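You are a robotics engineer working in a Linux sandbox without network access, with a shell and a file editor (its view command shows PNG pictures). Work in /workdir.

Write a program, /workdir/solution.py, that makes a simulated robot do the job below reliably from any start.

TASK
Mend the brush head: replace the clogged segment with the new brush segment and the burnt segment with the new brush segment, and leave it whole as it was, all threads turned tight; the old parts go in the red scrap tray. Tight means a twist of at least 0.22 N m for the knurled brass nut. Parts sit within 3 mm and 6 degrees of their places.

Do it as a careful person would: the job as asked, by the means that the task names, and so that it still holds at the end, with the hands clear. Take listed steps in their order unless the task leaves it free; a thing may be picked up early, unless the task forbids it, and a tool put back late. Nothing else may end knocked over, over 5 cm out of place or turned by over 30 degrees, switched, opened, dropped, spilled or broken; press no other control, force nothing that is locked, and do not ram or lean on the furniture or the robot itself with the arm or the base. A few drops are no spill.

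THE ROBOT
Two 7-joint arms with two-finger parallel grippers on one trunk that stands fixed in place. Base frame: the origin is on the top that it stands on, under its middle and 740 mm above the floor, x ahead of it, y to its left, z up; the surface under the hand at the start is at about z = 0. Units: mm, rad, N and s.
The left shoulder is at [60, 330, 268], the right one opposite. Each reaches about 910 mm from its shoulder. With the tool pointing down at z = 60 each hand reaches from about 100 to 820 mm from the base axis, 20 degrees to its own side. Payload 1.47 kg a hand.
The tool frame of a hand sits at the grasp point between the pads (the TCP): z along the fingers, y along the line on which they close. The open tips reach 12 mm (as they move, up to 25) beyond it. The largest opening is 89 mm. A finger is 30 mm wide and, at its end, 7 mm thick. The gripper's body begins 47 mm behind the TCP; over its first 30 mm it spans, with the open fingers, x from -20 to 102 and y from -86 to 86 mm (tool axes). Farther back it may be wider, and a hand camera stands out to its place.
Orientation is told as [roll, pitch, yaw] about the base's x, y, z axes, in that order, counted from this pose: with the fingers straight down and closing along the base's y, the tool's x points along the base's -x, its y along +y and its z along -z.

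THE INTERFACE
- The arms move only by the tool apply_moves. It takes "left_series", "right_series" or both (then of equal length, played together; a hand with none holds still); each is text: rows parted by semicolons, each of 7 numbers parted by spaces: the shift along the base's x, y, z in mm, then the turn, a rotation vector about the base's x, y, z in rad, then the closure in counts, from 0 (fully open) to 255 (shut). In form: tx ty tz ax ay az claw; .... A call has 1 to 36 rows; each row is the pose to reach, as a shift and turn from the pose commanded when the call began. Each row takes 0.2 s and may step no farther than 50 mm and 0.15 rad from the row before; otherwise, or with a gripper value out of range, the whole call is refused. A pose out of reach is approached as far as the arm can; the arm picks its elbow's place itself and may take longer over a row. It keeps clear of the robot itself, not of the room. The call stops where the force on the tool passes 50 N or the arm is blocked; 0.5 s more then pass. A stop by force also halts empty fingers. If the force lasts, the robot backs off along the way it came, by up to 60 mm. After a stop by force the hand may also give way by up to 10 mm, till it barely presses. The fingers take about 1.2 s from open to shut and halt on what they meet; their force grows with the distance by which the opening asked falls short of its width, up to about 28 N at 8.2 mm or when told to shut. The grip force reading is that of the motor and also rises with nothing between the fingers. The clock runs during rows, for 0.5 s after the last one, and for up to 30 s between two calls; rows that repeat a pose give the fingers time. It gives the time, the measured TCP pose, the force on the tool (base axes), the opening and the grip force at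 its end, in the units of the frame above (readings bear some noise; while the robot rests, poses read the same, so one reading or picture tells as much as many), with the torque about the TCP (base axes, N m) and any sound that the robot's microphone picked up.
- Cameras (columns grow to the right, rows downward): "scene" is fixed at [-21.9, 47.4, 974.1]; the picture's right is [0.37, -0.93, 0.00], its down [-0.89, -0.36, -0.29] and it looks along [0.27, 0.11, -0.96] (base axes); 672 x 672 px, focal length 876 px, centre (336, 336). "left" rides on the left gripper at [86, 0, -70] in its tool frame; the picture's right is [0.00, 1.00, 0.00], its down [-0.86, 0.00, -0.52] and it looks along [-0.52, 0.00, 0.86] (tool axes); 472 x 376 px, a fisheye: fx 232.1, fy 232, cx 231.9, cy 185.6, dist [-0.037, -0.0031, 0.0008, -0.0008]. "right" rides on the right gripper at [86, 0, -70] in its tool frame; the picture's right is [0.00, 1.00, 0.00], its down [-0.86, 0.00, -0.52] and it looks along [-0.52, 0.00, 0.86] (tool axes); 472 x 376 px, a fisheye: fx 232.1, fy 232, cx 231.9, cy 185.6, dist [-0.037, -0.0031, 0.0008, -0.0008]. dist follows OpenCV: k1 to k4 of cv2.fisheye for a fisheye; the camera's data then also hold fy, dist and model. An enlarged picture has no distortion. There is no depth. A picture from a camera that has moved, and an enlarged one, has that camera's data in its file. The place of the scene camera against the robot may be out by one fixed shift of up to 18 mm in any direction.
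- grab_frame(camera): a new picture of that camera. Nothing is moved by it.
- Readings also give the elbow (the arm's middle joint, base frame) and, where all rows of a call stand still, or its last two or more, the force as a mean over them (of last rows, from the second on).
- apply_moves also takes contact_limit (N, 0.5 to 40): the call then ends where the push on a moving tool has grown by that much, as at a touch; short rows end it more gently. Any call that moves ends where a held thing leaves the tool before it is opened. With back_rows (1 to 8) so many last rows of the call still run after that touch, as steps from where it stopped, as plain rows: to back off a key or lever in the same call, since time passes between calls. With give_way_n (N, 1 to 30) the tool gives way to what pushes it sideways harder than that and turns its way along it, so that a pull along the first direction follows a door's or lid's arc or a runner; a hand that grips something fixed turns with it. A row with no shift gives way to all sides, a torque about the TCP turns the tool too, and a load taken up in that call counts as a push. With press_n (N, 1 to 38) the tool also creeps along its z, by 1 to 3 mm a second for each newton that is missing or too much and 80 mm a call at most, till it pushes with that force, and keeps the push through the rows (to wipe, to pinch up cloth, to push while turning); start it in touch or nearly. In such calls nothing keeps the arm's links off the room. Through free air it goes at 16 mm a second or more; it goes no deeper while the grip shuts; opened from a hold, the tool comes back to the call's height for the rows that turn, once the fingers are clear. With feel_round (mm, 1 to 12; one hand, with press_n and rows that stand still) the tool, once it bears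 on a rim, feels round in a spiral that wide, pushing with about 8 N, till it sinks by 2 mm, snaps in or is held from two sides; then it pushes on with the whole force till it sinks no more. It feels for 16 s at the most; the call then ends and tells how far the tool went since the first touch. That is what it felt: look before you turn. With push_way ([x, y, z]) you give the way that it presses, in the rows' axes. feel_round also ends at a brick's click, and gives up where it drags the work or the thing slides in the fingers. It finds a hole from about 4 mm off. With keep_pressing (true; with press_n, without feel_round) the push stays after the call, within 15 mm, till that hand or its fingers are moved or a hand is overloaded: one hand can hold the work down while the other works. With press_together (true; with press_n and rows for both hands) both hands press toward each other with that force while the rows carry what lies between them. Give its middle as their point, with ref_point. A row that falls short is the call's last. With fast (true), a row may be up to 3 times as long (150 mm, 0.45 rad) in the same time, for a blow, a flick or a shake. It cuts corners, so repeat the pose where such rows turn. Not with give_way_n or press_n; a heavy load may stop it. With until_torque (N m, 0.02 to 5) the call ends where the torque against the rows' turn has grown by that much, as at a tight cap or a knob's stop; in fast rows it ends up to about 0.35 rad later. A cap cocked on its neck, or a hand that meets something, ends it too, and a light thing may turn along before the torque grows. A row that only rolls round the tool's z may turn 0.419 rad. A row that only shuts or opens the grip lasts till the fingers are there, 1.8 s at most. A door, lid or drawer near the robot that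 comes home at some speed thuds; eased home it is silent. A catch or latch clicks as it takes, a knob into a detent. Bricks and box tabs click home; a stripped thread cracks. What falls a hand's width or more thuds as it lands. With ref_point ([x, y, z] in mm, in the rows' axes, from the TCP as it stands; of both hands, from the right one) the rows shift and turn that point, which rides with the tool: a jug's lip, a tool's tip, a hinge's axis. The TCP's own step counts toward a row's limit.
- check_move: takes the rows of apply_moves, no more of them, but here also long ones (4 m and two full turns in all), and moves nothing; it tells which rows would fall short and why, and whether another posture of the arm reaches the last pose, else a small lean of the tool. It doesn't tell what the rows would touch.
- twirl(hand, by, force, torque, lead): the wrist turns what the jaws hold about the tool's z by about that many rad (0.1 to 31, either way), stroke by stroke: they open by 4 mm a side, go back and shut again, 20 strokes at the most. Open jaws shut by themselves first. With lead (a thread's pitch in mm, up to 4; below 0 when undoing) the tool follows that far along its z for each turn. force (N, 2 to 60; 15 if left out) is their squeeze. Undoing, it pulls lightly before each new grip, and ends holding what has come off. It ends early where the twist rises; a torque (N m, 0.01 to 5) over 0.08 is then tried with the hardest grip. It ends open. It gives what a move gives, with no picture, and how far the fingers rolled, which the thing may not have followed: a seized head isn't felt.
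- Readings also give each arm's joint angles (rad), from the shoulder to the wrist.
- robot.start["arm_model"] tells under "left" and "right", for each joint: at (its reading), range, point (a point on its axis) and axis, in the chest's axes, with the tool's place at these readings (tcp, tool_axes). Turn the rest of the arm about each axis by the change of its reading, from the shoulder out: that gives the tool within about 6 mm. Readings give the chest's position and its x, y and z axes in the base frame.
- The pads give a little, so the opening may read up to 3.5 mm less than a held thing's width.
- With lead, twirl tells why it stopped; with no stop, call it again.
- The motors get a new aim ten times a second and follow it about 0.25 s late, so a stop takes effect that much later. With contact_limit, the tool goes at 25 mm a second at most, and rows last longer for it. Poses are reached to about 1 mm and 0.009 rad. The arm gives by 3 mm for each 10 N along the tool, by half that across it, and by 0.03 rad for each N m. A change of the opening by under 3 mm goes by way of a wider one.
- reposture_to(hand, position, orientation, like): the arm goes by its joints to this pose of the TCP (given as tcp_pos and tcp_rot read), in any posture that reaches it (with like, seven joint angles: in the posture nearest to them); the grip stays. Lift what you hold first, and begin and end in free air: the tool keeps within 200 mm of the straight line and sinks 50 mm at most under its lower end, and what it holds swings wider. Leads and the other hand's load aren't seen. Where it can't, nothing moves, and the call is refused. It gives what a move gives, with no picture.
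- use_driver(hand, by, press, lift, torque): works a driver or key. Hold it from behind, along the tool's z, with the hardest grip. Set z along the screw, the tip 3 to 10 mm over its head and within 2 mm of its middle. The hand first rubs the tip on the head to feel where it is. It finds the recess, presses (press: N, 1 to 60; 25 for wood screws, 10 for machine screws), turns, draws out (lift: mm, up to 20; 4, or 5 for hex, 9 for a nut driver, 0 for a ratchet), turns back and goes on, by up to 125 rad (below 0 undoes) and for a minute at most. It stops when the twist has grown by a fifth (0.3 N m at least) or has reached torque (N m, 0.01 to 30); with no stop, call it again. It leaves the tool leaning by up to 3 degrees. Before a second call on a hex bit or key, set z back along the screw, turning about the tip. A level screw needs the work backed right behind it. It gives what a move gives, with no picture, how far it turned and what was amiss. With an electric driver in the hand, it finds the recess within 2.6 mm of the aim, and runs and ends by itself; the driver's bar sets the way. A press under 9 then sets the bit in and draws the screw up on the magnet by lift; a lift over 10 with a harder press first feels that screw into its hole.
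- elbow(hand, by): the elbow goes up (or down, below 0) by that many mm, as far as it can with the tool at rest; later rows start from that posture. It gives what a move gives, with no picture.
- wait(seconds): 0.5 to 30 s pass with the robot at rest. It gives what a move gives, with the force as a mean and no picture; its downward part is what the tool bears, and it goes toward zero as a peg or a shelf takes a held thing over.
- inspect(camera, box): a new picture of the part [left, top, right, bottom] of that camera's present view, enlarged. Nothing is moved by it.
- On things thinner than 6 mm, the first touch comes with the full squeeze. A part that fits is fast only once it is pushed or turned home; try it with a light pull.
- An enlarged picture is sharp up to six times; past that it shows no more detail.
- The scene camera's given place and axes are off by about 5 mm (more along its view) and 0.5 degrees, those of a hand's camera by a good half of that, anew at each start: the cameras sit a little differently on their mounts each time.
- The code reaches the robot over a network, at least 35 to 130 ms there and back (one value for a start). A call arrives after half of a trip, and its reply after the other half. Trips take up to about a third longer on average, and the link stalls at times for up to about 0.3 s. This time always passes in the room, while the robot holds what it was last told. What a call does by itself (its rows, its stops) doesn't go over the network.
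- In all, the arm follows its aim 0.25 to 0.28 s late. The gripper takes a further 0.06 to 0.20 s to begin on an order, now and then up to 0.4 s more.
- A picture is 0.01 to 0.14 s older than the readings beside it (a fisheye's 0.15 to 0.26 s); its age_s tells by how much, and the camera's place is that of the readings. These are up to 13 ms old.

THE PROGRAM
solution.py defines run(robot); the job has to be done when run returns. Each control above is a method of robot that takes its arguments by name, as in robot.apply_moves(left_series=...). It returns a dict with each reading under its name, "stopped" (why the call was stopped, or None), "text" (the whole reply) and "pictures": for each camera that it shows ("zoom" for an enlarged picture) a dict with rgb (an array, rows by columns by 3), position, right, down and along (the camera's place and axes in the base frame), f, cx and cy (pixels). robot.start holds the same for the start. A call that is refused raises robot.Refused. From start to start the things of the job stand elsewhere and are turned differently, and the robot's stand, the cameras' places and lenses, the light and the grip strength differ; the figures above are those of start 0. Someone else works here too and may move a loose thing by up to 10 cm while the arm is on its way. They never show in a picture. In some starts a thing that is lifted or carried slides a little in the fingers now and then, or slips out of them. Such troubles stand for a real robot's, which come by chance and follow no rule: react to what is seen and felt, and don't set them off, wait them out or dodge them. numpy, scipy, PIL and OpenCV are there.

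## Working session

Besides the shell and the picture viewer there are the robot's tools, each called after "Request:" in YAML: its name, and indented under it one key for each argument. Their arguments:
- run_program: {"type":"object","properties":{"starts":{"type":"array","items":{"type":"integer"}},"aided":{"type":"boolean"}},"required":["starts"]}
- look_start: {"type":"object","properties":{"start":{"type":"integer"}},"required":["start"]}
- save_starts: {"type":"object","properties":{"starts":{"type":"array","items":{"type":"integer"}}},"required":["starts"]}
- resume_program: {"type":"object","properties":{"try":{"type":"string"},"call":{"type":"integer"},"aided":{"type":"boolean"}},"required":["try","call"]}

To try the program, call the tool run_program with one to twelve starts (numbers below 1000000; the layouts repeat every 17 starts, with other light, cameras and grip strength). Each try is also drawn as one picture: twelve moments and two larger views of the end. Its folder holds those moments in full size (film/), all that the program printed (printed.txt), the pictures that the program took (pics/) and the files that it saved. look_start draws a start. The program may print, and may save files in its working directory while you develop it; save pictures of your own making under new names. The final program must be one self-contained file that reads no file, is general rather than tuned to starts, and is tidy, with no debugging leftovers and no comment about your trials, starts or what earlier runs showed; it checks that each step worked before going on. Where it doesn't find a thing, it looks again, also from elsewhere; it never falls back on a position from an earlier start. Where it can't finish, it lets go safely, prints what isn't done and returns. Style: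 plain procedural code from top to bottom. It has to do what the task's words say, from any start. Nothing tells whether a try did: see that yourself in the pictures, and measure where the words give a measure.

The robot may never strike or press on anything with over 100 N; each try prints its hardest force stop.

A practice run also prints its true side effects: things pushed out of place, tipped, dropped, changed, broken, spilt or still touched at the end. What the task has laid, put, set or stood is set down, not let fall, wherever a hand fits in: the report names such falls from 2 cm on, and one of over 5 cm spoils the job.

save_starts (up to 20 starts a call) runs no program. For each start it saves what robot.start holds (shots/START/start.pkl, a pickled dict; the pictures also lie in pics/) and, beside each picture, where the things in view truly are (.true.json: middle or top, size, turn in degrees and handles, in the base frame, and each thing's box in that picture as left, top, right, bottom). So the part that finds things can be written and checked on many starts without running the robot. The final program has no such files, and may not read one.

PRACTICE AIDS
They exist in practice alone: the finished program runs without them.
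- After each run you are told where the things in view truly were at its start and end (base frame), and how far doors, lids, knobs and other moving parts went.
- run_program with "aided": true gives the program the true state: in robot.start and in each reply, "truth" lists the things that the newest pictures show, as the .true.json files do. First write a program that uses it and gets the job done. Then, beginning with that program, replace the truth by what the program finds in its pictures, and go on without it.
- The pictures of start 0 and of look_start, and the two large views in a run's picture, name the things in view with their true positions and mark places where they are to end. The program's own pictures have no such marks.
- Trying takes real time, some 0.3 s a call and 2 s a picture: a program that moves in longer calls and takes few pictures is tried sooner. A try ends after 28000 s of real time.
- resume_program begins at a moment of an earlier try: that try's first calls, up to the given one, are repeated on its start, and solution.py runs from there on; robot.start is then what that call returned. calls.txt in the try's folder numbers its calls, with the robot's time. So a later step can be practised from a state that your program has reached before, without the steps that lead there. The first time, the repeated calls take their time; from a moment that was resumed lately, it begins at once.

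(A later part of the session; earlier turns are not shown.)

```bash
cd /workdir; ls; ls dev; wc -l dev/*.py; cat dev/build.sh; cat dev/head.py
```

```text
dev
pics
runs
shots
solution.py
start0
summ.py
bak1
base.py
build.sh
clean.py
collect.py
debug.py
drops.py
exp1.py
exp2.py
find.py
head.py
job.py
lay.py
lg.sh
mont.py
motion.py
motion_old.py
off.py
parts.py
pk.py
plan.py
plans.txt
show.sh
skel.py
sub.py
t.py
vision.py
    82 dev/base.py
  1461 dev/clean.py
    70 dev/collect.py
    93 dev/debug.py
    23 dev/drops.py
    49 dev/exp1.py
    21 dev/exp2.py
   121 dev/find.py
   144 dev/head.py
   645 dev/job.py
    14 dev/lay.py
    12 dev/mont.py
   192 dev/motion.py
   176 dev/motion_old.py
    29 dev/off.py
    21 dev/parts.py
    13 dev/pk.py
   135 dev/plan.py
   146 dev/skel.py
     6 dev/sub.py
    16 dev/t.py
   224 dev/vision.py
  3693 total
#!/bin/sh
# build.sh [extra files]: joins the pieces into solution.py
cd /workdir/dev && cat head.py motion.py vision.py find.py plan.py job.py > /workdir/dev/clean.py && cat clean.py "$@" > /workdir/solution.py && python3 -m py_compile /workdir/solution.py && rm -rf /workdir/__pycache__
"""Mend the brush head.

The nut, the washer and the clamp disc come off and are laid aside; the clogged and the burnt segment are
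changed for the two spare ones and go into the scrap tray; disc, washer and nut go back, and the nut is turned
tight. A pose is [x, y, z, roll, pitch, yaw] in the base frame; a part's pose is that of the middle of its
underside (for a segment: under its bristles, with x pointing from toe to heel).
"""
from functools import lru_cache
from itertools import product

import cv2
import numpy as np
from scipy.ndimage import distance_transform_edt, gaussian_filter1d
from scipy.optimize import least_squares
from scipy.spatial.transform import Rotation

state = {}


class Trouble(Exception):
    """A step cannot be finished."""


class Dropped(Trouble):
    """The part at work has slipped out of the hand, or is not where it was let go."""


class OutOfReach(Trouble):
    """The arm cannot get there from its present posture."""


# ---------------------------------------------------------------- geometry
def wrap(angle):
    return (angle + np.pi) % (2 * np.pi) - np.pi


def unit(angle):
    return np.array([np.cos(angle), np.sin(angle)])


def gap(a, b):
    return np.linalg.norm(np.asarray(a[:2]) - b[:2])


def at(xy, z, yaw=0.0, pitch=0.0):
    return np.array([xy[0], xy[1], z, 0.0, pitch, yaw])


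def at_height(pose, z):
    return np.r_[pose[:2], z, pose[3:]]


def turn_of(angles):
    return Rotation.from_euler("xyz", angles).as_matrix()


def frame(pose):
    return np.r_[np.c_[turn_of(pose[3:]), pose[:3]], [[0, 0, 0, 1]]]


def pose_of(matrix):
    return np.r_[matrix[:3, 3], Rotation.from_matrix(matrix[:3, :3]).as_euler("xyz")]


def placed(points, pose):
    return points @ turn_of(pose[3:]).T + pose[:3]


def ring(radius, *heights):
    return np.array([[*radius * unit(a), z] for z in heights for a in np.arange(72) * np.pi / 36])


def brick(x0, x1, y0, y1, *heights):
    return np.array([[x, y, z] for x in (x0, x1) for y in (y0, y1) for z in heights], float)


# ---------------------------------------------------------------- the parts (mm)
NUT = np.r_[ring(17, 5, 15), ring(16, 4, 16)]
WASHER = np.r_[ring(14, 0.6, 7.4), ring(13.4, 0, 8)]
DISC, HUB = ring(48.4, 2.2, 4.7), ring(20, 0, 18)
FOOT, BLOCK = brick(-28, 16, -17, 17, 1, 8), brick(-16, 16, -17, 17, 8, 18)
BRISTLES, WORN_BRISTLES = brick(-15.5, 15.5, -15.5, 15.5, 18, 52), brick(-14, 14, -15.5, 15.5, 18, 49)
TRAY = np.r_[brick(-85, 85, -65, 65, 35), brick(-77, 77, -57, 57, 0)]
PLATTER_TOP, POCKET_FLOOR, STUD_TOP, BRISTLE_TOP, TRAY_FLOOR, TRAY_TOP = 52.0, 46.0, 89.0, 99.0, 4.0, 35.0
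PLATTER_RADIUS, POCKET_RADIUS, THREAD_PITCH, TIGHT_TWIST = 88.6, 66.0, 1.5, 0.22
PLATTER, STUD = ring(PLATTER_RADIUS, PLATTER_TOP), ring(6, PLATTER_TOP, STUD_TOP)
POCKET = brick(-29.5, 17.5, -18.5, 18.5, PLATTER_TOP)

# pieces: convex solids with their colours; edge: the shade its outline shows in; width: between the pads;
# hold: the TCP over its underside; home: its underside's height on the head.
SEGMENT = {"round": False, "radius": 33, "top": 53, "width": 32, "hold": 47.0, "home": POCKET_FLOOR}
WORN = {"pieces": [(WORN_BRISTLES, "grey"), (BLOCK, "grey"), (FOOT, "grey")], "worn": True, **SEGMENT}
KINDS = {
    "brass nut": {"pieces": [(NUT, "brass")], "edge": "redness", "round": True,
                  "radius": 17, "top": 16, "width": 33, "hold": 27.5, "home": 80.0},
    "washer": {"pieces": [(WASHER, "grey")], "edge": "redness", "round": True,
               "radius": 14, "top": 8, "width": 28, "hold": 26.3, "home": 72.0},
    "clamp disc": {"pieces": [(DISC, "blue"), (HUB, "blue")], "edge": "blueness", "round": True,
                   "radius": 49, "top": 18, "width": 39, "hold": 32.0, "home": 54.0},
    "good segment": {"pieces": [(BRISTLES, "orange"), (BLOCK, "dark"), (FOOT, "dark")], **SEGMENT},
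    "clogged segment": WORN,
    "burnt segment": WORN,
}


def new_part(name, pose, place):
    """place is "head" (in its seat), "astray" (loose on the head), "bench", "hand" or "tray".

    "known" says whether the pose is good enough to grip by, "fallen" whether it may lie any way up."""
    part = {"worn": False, **KINDS[name], "name": name, "pose": pose, "seat": pose.copy() if place == "head" else None,
            "place": place, "known": place == "head", "fallen": False, "rest": np.eye(4)}
    state["parts"].append(part)
    return part


def pocket_pose(index):
    yaw = state["head"][5] + index * np.pi / 3
    return at(state["head"][:2] + POCKET_RADIUS * unit(yaw), POCKET_FLOOR, yaw)


def corners_of(part):
    return np.concatenate([solid for solid, _ in part["pieces"]])


def upright(part):
    return turn_of(part["pose"][3:])[2, 2] > 0.9


def finger_solids(opening):
    """What the fingers and their links may hide, in the frame of a hand's pose."""
    return [brick(-15, 15, side * opening / 2, side * (opening / 2 + thickness), low, high)
            for side in (-1, 1) for thickness, low, high in ((8, -24.5, 0), (16, -6, 20), (40, 20, 50))]


@lru_cache
def hand_points(opening):
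    """Points on the fingers, under the camera (at -x) and round the wrist, in the frame of a hand's pose."""
    backs = {6: (7.5, 15, 21, 32), 15: (7.5, 7.5, 12, 32)}
    fingers = [[x, side * (opening / 2 + out), z] for x in (-15, -6, 6, 15) for side in (-1, 1)
               for z in np.linspace(-24.5, 31.5, 9) for out in (0, np.interp(z, (-24.5, -14, 14, 31), backs[abs(x)]))]
    camera = [[x, y, 47] for x in np.linspace(-102, 20, 9) for y in np.linspace(-22, 22, 4)]
    return np.r_[fingers, camera, ring(44, 50)[::3], ring(55, 150, 270)[::4]]
```

```bash
cd /workdir; cat dev/motion.py
```

```text
# ---------------------------------------------------------------- moving the hand at work
SHOULDER = {"left": np.array([60.0, 330.0]), "right": np.array([60.0, -330.0])}
OTHER = {"left": "right", "right": "left"}
MIRROR = {"left": 1.0, "right": -1.0}
FULL_OPENING, NEAR_REACH, FAR_REACH, TRAVEL_HEIGHT, WRIST_RANGE = 89.0, 205.0, 695.0, 162.0, 2.5


def reading(name):
    return np.array(state["reply"][f"{state['hand']}_{name}"], float)


def measured():
    return np.r_[reading("tcp_pos"), reading("tcp_rot")]


def aim():
    return state["aim"][state["hand"]]


def set_aim(pose):
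    state["aim"][state["hand"]] = np.array(pose, float)


def bearing(xy, hand=None):
    x, y = xy[:2] - SHOULDER[hand or state["hand"]]
    return np.arctan2(y, x)


def span(xy, hand=None):
    return gap(xy, SHOULDER[hand or state["hand"]])


def wrist(pose, hand=None):
    """The last joint's angle at a pose; 0 has the camera on the side away from the shoulder."""
    return wrap(pose[5] - bearing(pose, hand) + np.pi)


def with_wrist(xy, z, angle):
    return at(xy, z, bearing(xy) + np.pi + angle)


def series(poses):
    rows, last = [], np.zeros(3)
    for pose in poses:
        turn = Rotation.from_matrix(turn_of(pose[3:]) @ turn_of(aim()[3:]).T).as_rotvec()
        axis = turn / max(np.linalg.norm(turn), 1e-9)
        last = turn + 2 * np.pi * round((last - turn) @ axis / (2 * np.pi)) * axis
        numbers = " ".join(f"{v:.4f}" for v in np.r_[pose[:3] - aim()[:3], last])
        rows.append(f"{numbers} {state['claw'][state['hand']]}")
    return {f"{state['hand']}_series": "; ".join(rows)}


def pause(seconds=0.5):
    state["reply"] = state["robot"].wait(seconds=seconds)


def play(poses, **options):
    """Send the hand through the poses; returns why it stopped early, or None."""
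    while len(poses):
        origin, batch, poses = aim(), poses[:36], poses[36:]
        state["reply"] = state["robot"].apply_moves(**series(batch), **options)
        stop = state["reply"]["stopped"] or ("out of reach" if "out of reach" in state["reply"]["text"] else None)
        if stop and "contact_limit" in options:
            set_aim(at_height(origin, measured()[2]))
        else:
            set_aim(measured() if stop or "press_n" in options else batch[-1])
        if state["held"] and (reading("opening") < state["held"]["pinch"] - 8 or "left the" in (stop or "")):
            raise Dropped(f"the {state['held']['name']} slipped out of the fingers")
        if stop:
            return stop
    return None


def path(start, goal, shares):
    """Poses between two poses, round the arm's own foot and within the wrist's range."""
    first, last = wrist(start), wrist(goal)
    if start is aim():
        joint = MIRROR[state["hand"]] * reading("joint angles")[6]
        first = joint + wrap(first - joint)
    if abs(last) > 2.9 and abs(wrap(last - first)) < 0.5:
        last = first + wrap(last - first)
    change = goal - start
    change[5] = last - first + wrap(bearing(goal) - bearing(start))
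    nearest = min(span(start), span(goal), 300.0)
    poses = [start + share * change for share in shares]
    for pose in poses:
        pose[:2] = SHOULDER[state["hand"]] + unit(bearing(pose)) * max(span(pose), nearest)
    return poses


def move(goal, step=22.0):
    """An eased move through free air."""
    for _ in range(2):
        change = path(aim(), goal, [1.0])[0] - aim()
        count = 3 + int(max(np.linalg.norm(change[:3]) / step, np.linalg.norm(change[3:]) / 0.075))
        s = np.minimum(np.arange(1, count + 2) / count, 1)
        stop = play(path(aim(), goal, s ** 3 * (10 - 15 * s + 6 * s * s)))
        if stop is None:
            drift = measured() - aim()
            return set_aim(aim() + 0.25 * np.r_[drift[:3], wrap(drift[3:])])
        if stop != "out of reach":
            raise Trouble(f"the {state['hand']} hand was stopped on its way: {stop}")
    raise OutOfReach(f"the {state['hand']} hand cannot reach where it has to go")


def move_z(z, step=22.0):
    move(at_height(aim(), z), step)


def rise():
    """Leave the way the hand came, up to the height at which it travels."""
    while state["way_out"]:
        move(state["way_out"].pop())
    if aim()[2] < TRAVEL_HEIGHT - 3:
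        move_z(TRAVEL_HEIGHT, 14.0)


def climb(z):
    """Go high up, drawing the arm in if it is stretched or has the other one over it."""
    rise()
    if aim()[2] < z - 3:
        far, near = (np.r_[SHOULDER[state["hand"]] + unit(bearing(aim())) * min(span(aim()), radius), z, aim()[3:]]
                     for radius in (500, 300))
        for waypoint in [far] if reachable([far]) else [at_height(near, aim()[2]), near]:
            move(waypoint)


def settle(goal, tolerance=0.8):
    """Nudge the hand until it reads the place asked for, unless something is in its way."""
    for _ in range(8):
        error = goal[:3] - measured()[:3]
        if np.linalg.norm(error * [1, 1, 0.8]) < tolerance or np.linalg.norm(reading("ft_force")) > 8:
            break
        play([aim() + np.r_[0.6 * error, 0, 0, 0]])


def feel(z, limit=4.0, slow=np.inf):
    """Go straight up or down to z, slowly over the last `slow` mm; True if a touch ended the move."""
    way, left, poses = np.sign(z - aim()[2]), abs(z - aim()[2]), []
    while left > 0:
        left = max(0.0, left - (2.0 if left <= slow else 5.0))
        poses.append(at_height(aim(), z - way * left))
    return bool(play(poses, contact_limit=limit))


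def feel_round():
    """Slide the held part about under a light push until it sinks in."""
    play([aim()] * 3, press_n=10, feel_round=4)
    play([aim() + [0, 0, 2, 0, 0, 0]] * 2)


def jaws(opening):
    claw = int(round(255 * (1 - opening / FULL_OPENING)))
    if claw != state["claw"][state["hand"]]:
        state["claw"][state["hand"]] = claw
        play([aim()] * 2)


def reachable(goals):
    poses, start = [], aim()
    for goal in goals:
        poses += path(start, goal, np.linspace(0, 1, 8)[1:])
        start = poses[-1]
    return "fall short" not in state["robot"].check_move(**series(poses))["text"]


def swing(direction, radius, z, joint=0.0):
    """Go by the joints to a pose with the elbow straight above the arm's line."""
    hand = state["hand"]
    like = [-MIRROR[hand] * direction, -0.3, 0.0, 1.9, 0.0, 1.6, MIRROR[hand] * joint]
    goal = at(SHOULDER[hand] + radius * unit(direction), z, wrap(joint + direction - np.pi))
    state["reply"] = state["robot"].reposture_to(
        hand=hand, position=goal[:3].tolist(), orientation=goal[3:].tolist(), like=like)
    set_aim(measured() if state["reply"]["stopped"] else goal)
    if state["reply"]["stopped"]:
        raise Trouble(f"the {hand} arm was stopped on its way: {state['reply']['stopped']}")


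def take_turn(hand):
    """Draw the other arm out of the way and bring this one over the bench."""
    head = state["head"]
    state["hand"] = OTHER[hand]
    climb(400)
    if span(head) < 290:
        swing(MIRROR[state["hand"]] * 2.77, 450, 400)
    else:
        swing(bearing(head), 220, 540, MIRROR[state["hand"]] * 1.5)
    state["hand"] = hand
    climb(400)
    swing(bearing(head), np.clip(span(head) - 60, 280, 500), 420, -np.pi / 2)
```

```bash
cd /workdir; cat dev/vision.py dev/find.py
```

```text
# ---------------------------------------------------------------- pictures
COLOURS = ("mat", "red", "orange", "brass", "blue", "grey", "dark")


def ramp(values, low, high):
    return np.clip((values - low) / (high - low), 0.0, 1.0)


def colour_maps(rgb):
    """How much each pixel looks like each material (0 to 1), and plain shades to find edges in."""
    r, g, b = np.moveaxis(rgb.astype(np.float32), 2, 0)
    smooth = cv2.GaussianBlur(rgb.astype(np.float32), (0, 0), 1.0)
    hue, _, value = np.moveaxis(cv2.cvtColor(smooth, cv2.COLOR_RGB2HSV), 2, 0)
    hue = (hue + 60) % 360 - 60
    strength = (value - smooth.min(axis=2)) / (value + 12)

    def band(low, high, least):
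        return ramp(hue, low - 3, low + 3) * ramp(-hue, -high - 3, -high + 3) * ramp(strength, least - 0.06, least + 0.06)

    level = np.percentile(value, 75)
    maps = {"mat": band(70, 160, 0.11) * ramp(value, 0.2 * level, 0.32 * level), "red": band(-20, 7, 0.33),
            "orange": band(9, 31, 0.4), "brass": band(31, 58, 0.36), "blue": band(205, 250, 0.33)}
    maps["grey"] = np.clip(1 - sum(maps.values()), 0, 1)
    maps["dark"] = maps["grey"] * ramp(-value, -1.0 * level, -0.75 * level)
    maps.update(value=value, brightness=np.sqrt(b + g) / 10, darkness=-np.sqrt(r + g + b) / 12,
                blueness=(b - r) / (b + r + 30), redness=2 * (r - g) / (r + g + 30))
    return maps


def paint(image, picture, solid, value):
    cv2.fillConvexPoly(image, cv2.convexHull(project(picture, solid).astype(np.int32)), float(value))


def prepared(picture, hand=None, load=()):
    """The picture with its colour maps; what a hand's own fingers and their load hide counts as unseen."""
    picture = {**picture, "hand": hand, "maps": colour_maps(picture["rgb"])}
    seen = np.ones(picture["rgb"].shape[:2], np.float32)
    if hand:
        pose = np.r_[state["reply"][f"{hand}_tcp_pos"], state["reply"][f"{hand}_tcp_rot"]]
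        picture["tool"] = turn_of(pose[3:])
        for solid in [*finger_solids(state["reply"][f"{hand}_opening"]), *load]:
            paint(seen, picture, placed(solid, pose), 0)
    for colour in COLOURS:
        picture["maps"][colour] *= seen
    picture["maps"]["seen"] = seen
    return picture


def photo(camera=None):
    camera, part = camera or state["hand"], state["held"]
    picture = state["robot"].grab_frame(camera=camera)["pictures"][camera]
    load = [placed(solid, pose_of(np.linalg.inv(part["grip"]))) for solid, _ in part["pieces"]] if part else []
    return prepared(picture, None if camera == "scene" else camera, load)


def close_up(point, radius):
    """An enlarged picture by the hand at work that shows about `radius` mm round the point."""
    hand = state["hand"]
    lens = {**state["robot"].start["pictures"][hand], "hand": None}
    then = np.r_[state["robot"].start[f"{hand}_tcp_pos"], state["robot"].start[f"{hand}_tcp_rot"]]
    point = (frame(then) @ np.linalg.inv(frame(measured())) @ np.r_[point[:3], 1])[:3]
    half = int(np.clip(lens["f"] * np.arctan(radius / np.linalg.norm(point - lens["position"])), 45, 130))
    size = np.array(lens["rgb"].shape[1::-1])
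    x, y = np.clip(project(lens, point), half, size - half).astype(int).tolist()
    reply = state["robot"].inspect(camera=hand, box=[x - half, y - half, x + half, y + half])
    return prepared(reply["pictures"]["zoom"], hand)


def camera_of(picture, mount=None):
    """The camera's place and axes, corrected by how it really sits on the hand."""
    position, axes = picture["position"], np.array([picture[k] for k in ("right", "down", "along")])
    if picture["hand"] is None:
        return position, axes
    mount = state["mount"][picture["hand"]] if mount is None else mount
    turn = Rotation.from_rotvec(picture["tool"] @ mount[3:]).as_matrix()
    return position + picture["tool"] @ mount[:3], axes @ turn.T


def project(picture, points, mount=None):
    position, axes = camera_of(picture, mount)
    local = (np.asarray(points, float) - position) @ axes.T
    side = np.maximum(np.hypot(local[..., 0], local[..., 1]), 1e-9)
    angle = np.arctan2(side, local[..., 2])
    if picture.get("model") == "fisheye":
        radius = angle * (1 + sum(k * angle ** (2 * n + 2) for n, k in enumerate(picture["dist"])))
    else:
        radius = np.tan(np.minimum(angle, 1.45))
    focal = np.array([picture["f"], picture.get("fy", picture["f"])])
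    pixels = local[..., :2] * (radius / side)[..., None] * focal + [picture["cx"], picture["cy"]]
    return np.where(angle[..., None] < 1.4, pixels, -1e4)


def sample(image, pixels):
    pixels = np.asarray(pixels, np.float32) - 0.5
    return cv2.remap(image, pixels[..., 0], pixels[..., 1], cv2.INTER_LINEAR, borderValue=0)


def edges_of(picture, solid, shade, colour, pose, reach, mount=None):
    """Look for a convex solid's outline within reach (mm) of where the pose puts it.

    Returns the solid's points on the outline, the pixels found, the normals and the weights."""
    corners = project(picture, placed(solid, pose), mount)
    hull = cv2.convexHull(corners.astype(np.float32), returnPoints=False).ravel()
    loop = np.r_[hull, hull[0]]
    length = np.r_[0, np.cumsum(np.linalg.norm(np.diff(corners[loop], axis=0), axis=1))]
    stations = np.linspace(0, length[-1], 100, endpoint=False) + length[-1] / 200
    side = np.searchsorted(length, stations) - 1
    points = np.stack([np.interp(stations, length, solid[loop, k]) for k in range(3)], axis=1)
    pixels = project(picture, placed(points, pose), mount)
    along = corners[loop[side + 1]] - corners[loop[side]]
    along /= np.linalg.norm(along, axis=1, keepdims=True)
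    normals = along[:, ::-1] * [1, -1]
    normals *= np.sign(np.sum(normals * (pixels - corners[hull].mean(axis=0))))
    reach *= picture["f"] / np.linalg.norm(pose[:3] - picture["position"])
    offsets = np.arange(-reach - 2, reach + 2.01, 0.25)
    lines = pixels[:, None] + offsets[:, None] * normals[:, None]
    profile = sum(sample(picture["maps"][shade], lines + k * along[:, None]) for k in (-1.5, 0, 1.5)) / 3
    fall = -gaussian_filter1d(profile, 3.5, axis=1, order=1, mode="nearest")
    best = np.argmax(fall * np.exp(-0.5 * (offsets / reach) ** 2), axis=1)
    rows = np.arange(len(best))
    for _ in range(3):
        best = np.clip(best, 1, len(offsets) - 2)
        best = best + np.sign(fall[rows, best + 1] - fall[rows, best - 1]).astype(int) * (
            np.maximum(fall[rows, best + 1], fall[rows, best - 1]) > fall[rows, best])
    size = np.array(picture["rgb"].shape[1::-1])
    inside = np.all((lines > 2) & (lines < size - 2), axis=(1, 2)) & (np.abs(offsets[best]) < reach + 1)
    weights = ramp(fall[rows, best], 0.002, 0.012) * inside * sample(picture["maps"]["seen"], lines).min(axis=1)
    pixels = pixels + offsets[best, None] * normals
    return points, pixels, normals, weights * sample(picture["maps"][colour], (pixels - 3.5 * normals)[None])[0]


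def fit_edges(pictures, model, pose, free, reaches, mount=None):
    """Refine the free ones of the pose's six numbers (and the mount, if given) on the model's outlines.

    The model lists (solid, shade, colour). Returns the pose, the mount and the share of edges that agree."""
    def unpack(x):
        moved = np.array(pose, float)
        moved[free] = x[:len(free)]
        return moved, (None if mount is None else x[len(free):])

    def misses(x, found):
        moved, sitting = unpack(x)
        return np.concatenate([weights * np.sum((project(picture, placed(points, moved), sitting) - pixels) * normals, axis=1)
                               for picture, points, pixels, normals, weights in found])

    def cost(x, found, scale):
        prior = [] if mount is None else x[len(free):] / [3, 3, 3, 0.005, 0.005, 0.005]
        return np.r_[scale * np.arctan(misses(x, found) / scale), prior]

    x = np.r_[np.array(pose, float)[free], [] if mount is None else mount]
    for reach in reaches:
        moved, sitting = unpack(x)
        found = [(picture, *edges_of(picture, *piece, moved, reach, sitting)) for picture in pictures for piece in model]
        x = least_squares(cost, x, args=(found, max(0.8, reach)), x_scale="jac", max_nfev=12).x
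    weights = np.concatenate([item[4] for item in found])
    agree = np.mean((np.abs(misses(x, found)) < weights) & (weights > 0.2))
    return *unpack(x), agree


def plan_view(picture, centre, z, half, step=1.0):
    """For a square of the level plane at height z (rows along y), where each point lies in the picture."""
    ticks = np.arange(-half, half + step / 2, step)
    x, y = np.meshgrid(centre[0] + ticks, centre[1] + ticks)
    return np.dstack([x, y]), project(picture, np.dstack([x, y, np.full_like(x, z)]))


def disc_mean(image, radius):
    ticks = np.arange(-int(radius), int(radius) + 1)
    kernel = (np.hypot(*np.meshgrid(ticks, ticks)) <= radius).astype(np.float32)
    return cv2.filter2D(image, -1, kernel / kernel.sum(), borderType=cv2.BORDER_CONSTANT)


def peaks(score, grid, least, apart):
    """The best places of a score, best first, each at least `apart` mm from the others."""
    found, score = [], score.copy()
    while score.max() > least and len(found) < 12:
        near = np.linalg.norm(grid - grid.reshape(-1, 2)[score.argmax()], axis=2) < apart
        found.append(grid[near & (score > 0.9 * score.max())].mean(axis=0))
        score[near] = 0
    return found


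def blobs(picture, colour, radius, z, centre, reach):
    """Places within reach of the centre where a patch of this colour and radius has mat or tray round it."""
    step = 3.0
    grid, pixels = plan_view(picture, centre, z, reach + radius + 40, step)
    shade = sample(picture["maps"][colour], pixels)
    ground = sample(picture["maps"]["mat"] + picture["maps"]["red"] * (colour != "red"), pixels)
    inner, outer = disc_mean(shade, 0.8 * radius / step), disc_mean(shade, (radius + 40) / step)
    score = (inner - outer) * (inner > 0.5) * (disc_mean(ground, (radius + 40) / step) > 0.12)
    return peaks(score * (np.abs(grid - centre[:2]).max(axis=2) < reach), grid, 0.25, 2 * radius)


def match(picture, pieces, xy, turns, slack=16):
    """The resting pose near xy whose outline and colours fit the picture best, and how well (1 at best)."""
    corners = np.concatenate([solid for solid, _ in pieces])
    eye = camera_of(picture)[0]
    z = 0.5 * corners[:, 2].max()
    size = int(np.linalg.norm(corners - [0, 0, z], axis=1).max() * 1.5) + 6
    _, pixels = plan_view(picture, xy, z, size + slack)
    view = {name: sample(picture["maps"][name], pixels) for name in (*COLOURS, "seen")}
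    evidence = {colour: 1.3 * view[colour] - 0.3 * view["seen"] - 0.7 * view["mat"] for _, colour in pieces}
    best = (-np.inf,)
    for turn in turns:
        turned = placed(corners, np.r_[0, 0, 0, turn])
        middle = (turned.min(axis=0) + turned.max(axis=0))[:2] / 2
        pose = np.r_[xy - middle, -turned[:, 2].min() if any(turn[:2]) else 0.0, turn]
        masks = {colour: np.zeros((2 * size + 1,) * 2, np.float32) for colour in evidence}
        for solid, colour in sorted(pieces, key=lambda piece: placed(piece[0], pose)[:, 2].mean()):
            rays = placed(solid, pose) - eye
            flat = eye[:2] + rays[:, :2] * (z - eye[2]) / rays[:, 2:] - xy + size
            hull = cv2.convexHull(np.round(flat * 16).astype(np.int32))
            for name, mask in masks.items():
                cv2.fillConvexPoly(mask, hull, float(name == colour), shift=4)
        score = sum(cv2.matchTemplate(evidence[name], mask, cv2.TM_CCORR) for name, mask in masks.items())
        _, top, _, (x, y) = cv2.minMaxLoc(score)
        if top > best[0]:
            best = (top, pose + [x - slack, y - slack, 0, 0, 0, 0], sum(masks.values()), x, y)
    top, pose, body, x, y = best
    halo = cv2.dilate(body, np.ones((13, 13))) > cv2.dilate(body, np.ones((5, 5)))
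    spill = view[pieces[0][1]][y:y + len(body), x:x + len(body)][halo].mean()
    return pose, top / body.sum() - spill


# ---------------------------------------------------------------- finding things
YAWS = np.arange(48) * np.pi / 24
ATTITUDES = [(0, 0), (np.pi / 2, 0), (-np.pi / 2, 0), (0, np.pi / 2), (0, -1.83), (np.pi, 0)]


def find_head(pictures):
    """The middle of the blue disc that has orange bristles round it, or None."""
    best, place = 0.25, None
    for picture in pictures:
        grid, low = plan_view(picture, (300, 0), 58, 600, 4.0)
        _, high = plan_view(picture, (300, 0), 85, 600, 4.0)
        blue, orange = sample(picture["maps"]["blue"], low), sample(picture["maps"]["orange"], high)
        score = (disc_mean(blue, 48 / 4) - disc_mean(blue, 110 / 4)) * (disc_mean(orange, 88 / 4) > 0.08)
        if score.max() > best:
            best, place = score.max(), peaks(score, grid, 0.25, 100)[0]
    return place


def bristle_tops(picture, name, yaws):
    """The mean of a colour map over the bristles' tops at these places round the head."""
    patch = np.array([[POCKET_RADIUS + x, y, BRISTLE_TOP - 3] for x in range(-10, 11, 4) for y in range(-10, 11, 4)])
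    return np.array([sample(picture["maps"][name], project(picture, placed(patch, at(state["head"], 0, yaw)))[None]).mean()
                     for yaw in yaws])


def name_segments(pictures):
    """Find how the head is turned; returns what each pocket holds (clogged bristles are grey, burnt ones black)."""
    yaws = np.arange(120) * np.pi / 60
    orange = sum(bristle_tops(picture, "orange", yaws) for picture in pictures)
    state["head"][5] = np.angle(np.sum(orange * np.exp(6j * yaws))) / 6
    yaws = state["head"][5] + np.arange(6) * np.pi / 3
    orange, value = (np.mean([bristle_tops(picture, name, yaws) for picture in pictures], axis=0)
                     for name in ("orange", "value"))
    worn = sorted(np.flatnonzero(orange < 0.3), key=lambda index: value[index])
    if len(worn) != 2:
        raise Trouble(f"{len(worn)} worn segments were seen on the head instead of two")
    names = dict(zip(worn, ("burnt segment", "clogged segment")))
    return [names.get(index, "good segment") for index in range(6)]


def find_tray(picture, near, reach):
    """The tray's pose, or None."""
    turns = [(0, 0, yaw) for yaw in np.arange(60) * np.pi / 60]
    for xy in blobs(picture, "red", 60, 25, near, reach)[:3]:
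        pose, quality = match(picture, [(TRAY, "red")], xy, turns, 40)
        if quality > 0.33:
            return pose
    return None


def sightings(part, picture, reach):
    """Places near the part's last one that could be it, nearest first; not the head and not another part."""
    colour, eye = part["pieces"][0][1], picture["position"]
    radius, z = (part["radius"], 0.7 * part["top"]) if part["round"] else (17, 32)
    taken = [other["pose"] for other in state["parts"] if other is not part and other["place"] in ("bench", "tray")
             and (other["pieces"][0][1] == colour or colour == "grey" and not other["round"])]
    places = []
    for xy in blobs(picture, colour, radius, z, part["pose"], reach):
        over = xy + (eye[:2] - xy) * (BRISTLE_TOP - z) / (eye[2] - z)
        if gap(xy, state["head"]) > 95 and gap(over, state["head"]) > 88 and all(gap(xy, pose) > 28 for pose in taken):
            places.append(xy)
    return sorted(places, key=lambda xy: gap(xy, part["pose"]))


def outline_of(part):
    solid, colour = part["pieces"][0]
    return [(solid, part["edge"], colour)]


def turns_of(part):
    """The ways in which a loose part may lie."""
    if part["round"]:
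        return [(0, 0, 0)] + [(np.pi / 2, 0, yaw) for yaw in YAWS[:24] if part["fallen"] and part["radius"] < 20]
    return [(*attitude, yaw) for attitude in (ATTITUDES if part["fallen"] else ATTITUDES[:1]) for yaw in YAWS]


def locate(part, picture, reach):
    """Find a loose part in the picture within reach of its last place, and note its pose."""
    disc = state["clamp"][-1]
    for xy in sightings(part, picture, reach)[:4]:
        pose, quality = match(picture, part["pieces"], xy, turns_of(part))
        if quality > 0.45:
            if part is not disc and disc["place"] == "bench" and gap(pose, disc["pose"]) < disc["radius"]:
                pose[2] += DISC[:, 2].max()
            if part["round"]:
                pose, _, _ = fit_edges([picture], outline_of(part), pose, [0, 1], (4, 2, 1))
            elif part["worn"] and not any(pose[3:5]):
                # All of one colour, it hardly shows toe from heel, so it keeps the way round that it had.
                pose[5] = part["pose"][5] + wrap(2 * (pose[5] - part["pose"][5])) / 2
            part["pose"] = pose
            return True
    return False


def strange(part, picture):
    """Where the picture shows the part's colour although the head without it has another there."""
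    colour = "dark" if part["worn"] else part["pieces"][0][1]
    alike = ("grey", "dark") if colour in ("grey", "dark") else (colour,)
    solids = [(placed(solid, other["pose"]), shade) for other in state["parts"] if other["place"] == "head"
              for solid, shade in other["pieces"]] + [(placed(STUD, state["head"]), "grey")]
    expected = np.zeros_like(picture["maps"]["seen"])
    paint(expected, picture, placed(PLATTER, state["head"]), colour == "grey")
    for solid, shade in sorted(solids, key=lambda piece: piece[0][:, 2].max()):
        paint(expected, picture, solid, shade in alike)
    return picture["maps"][colour] * (1 - cv2.dilate(expected, np.ones((5, 5))))


def find_on_head(part, pictures):
    """The middle of a part that lies on the head, from where pictures from three sides agree on it; or None."""
    views, step = [strange(part, picture) for picture in pictures], 2.0
    radius = 0.9 * part["radius"] if part["round"] else 16
    points, scores = [], []
    for z in np.arange(PLATTER_TOP + 3, BRISTLE_TOP + 30, step):
        planes = [plan_view(picture, state["head"], z, 140, step) for picture in pictures]
        shades = np.sort([sample(view, pixels) for view, (_, pixels) in zip(views, planes)], axis=0)
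        near = np.linalg.norm(planes[0][0] - state["head"][:2], axis=2) < PLATTER_RADIUS
        scores.append(disc_mean(0.3 * shades[0] + 0.7 * shades[1], radius / step)[near])
        points.append(np.c_[planes[0][0][near], np.full(near.sum(), z)])
    points, scores = np.concatenate(points), np.concatenate(scores)
    best = (scores > 0.93 * scores.max()) & (np.linalg.norm(points - points[scores.argmax()], axis=1) < 40)
    return points[best].mean(axis=0) if scores.max() > 0.4 else None
```

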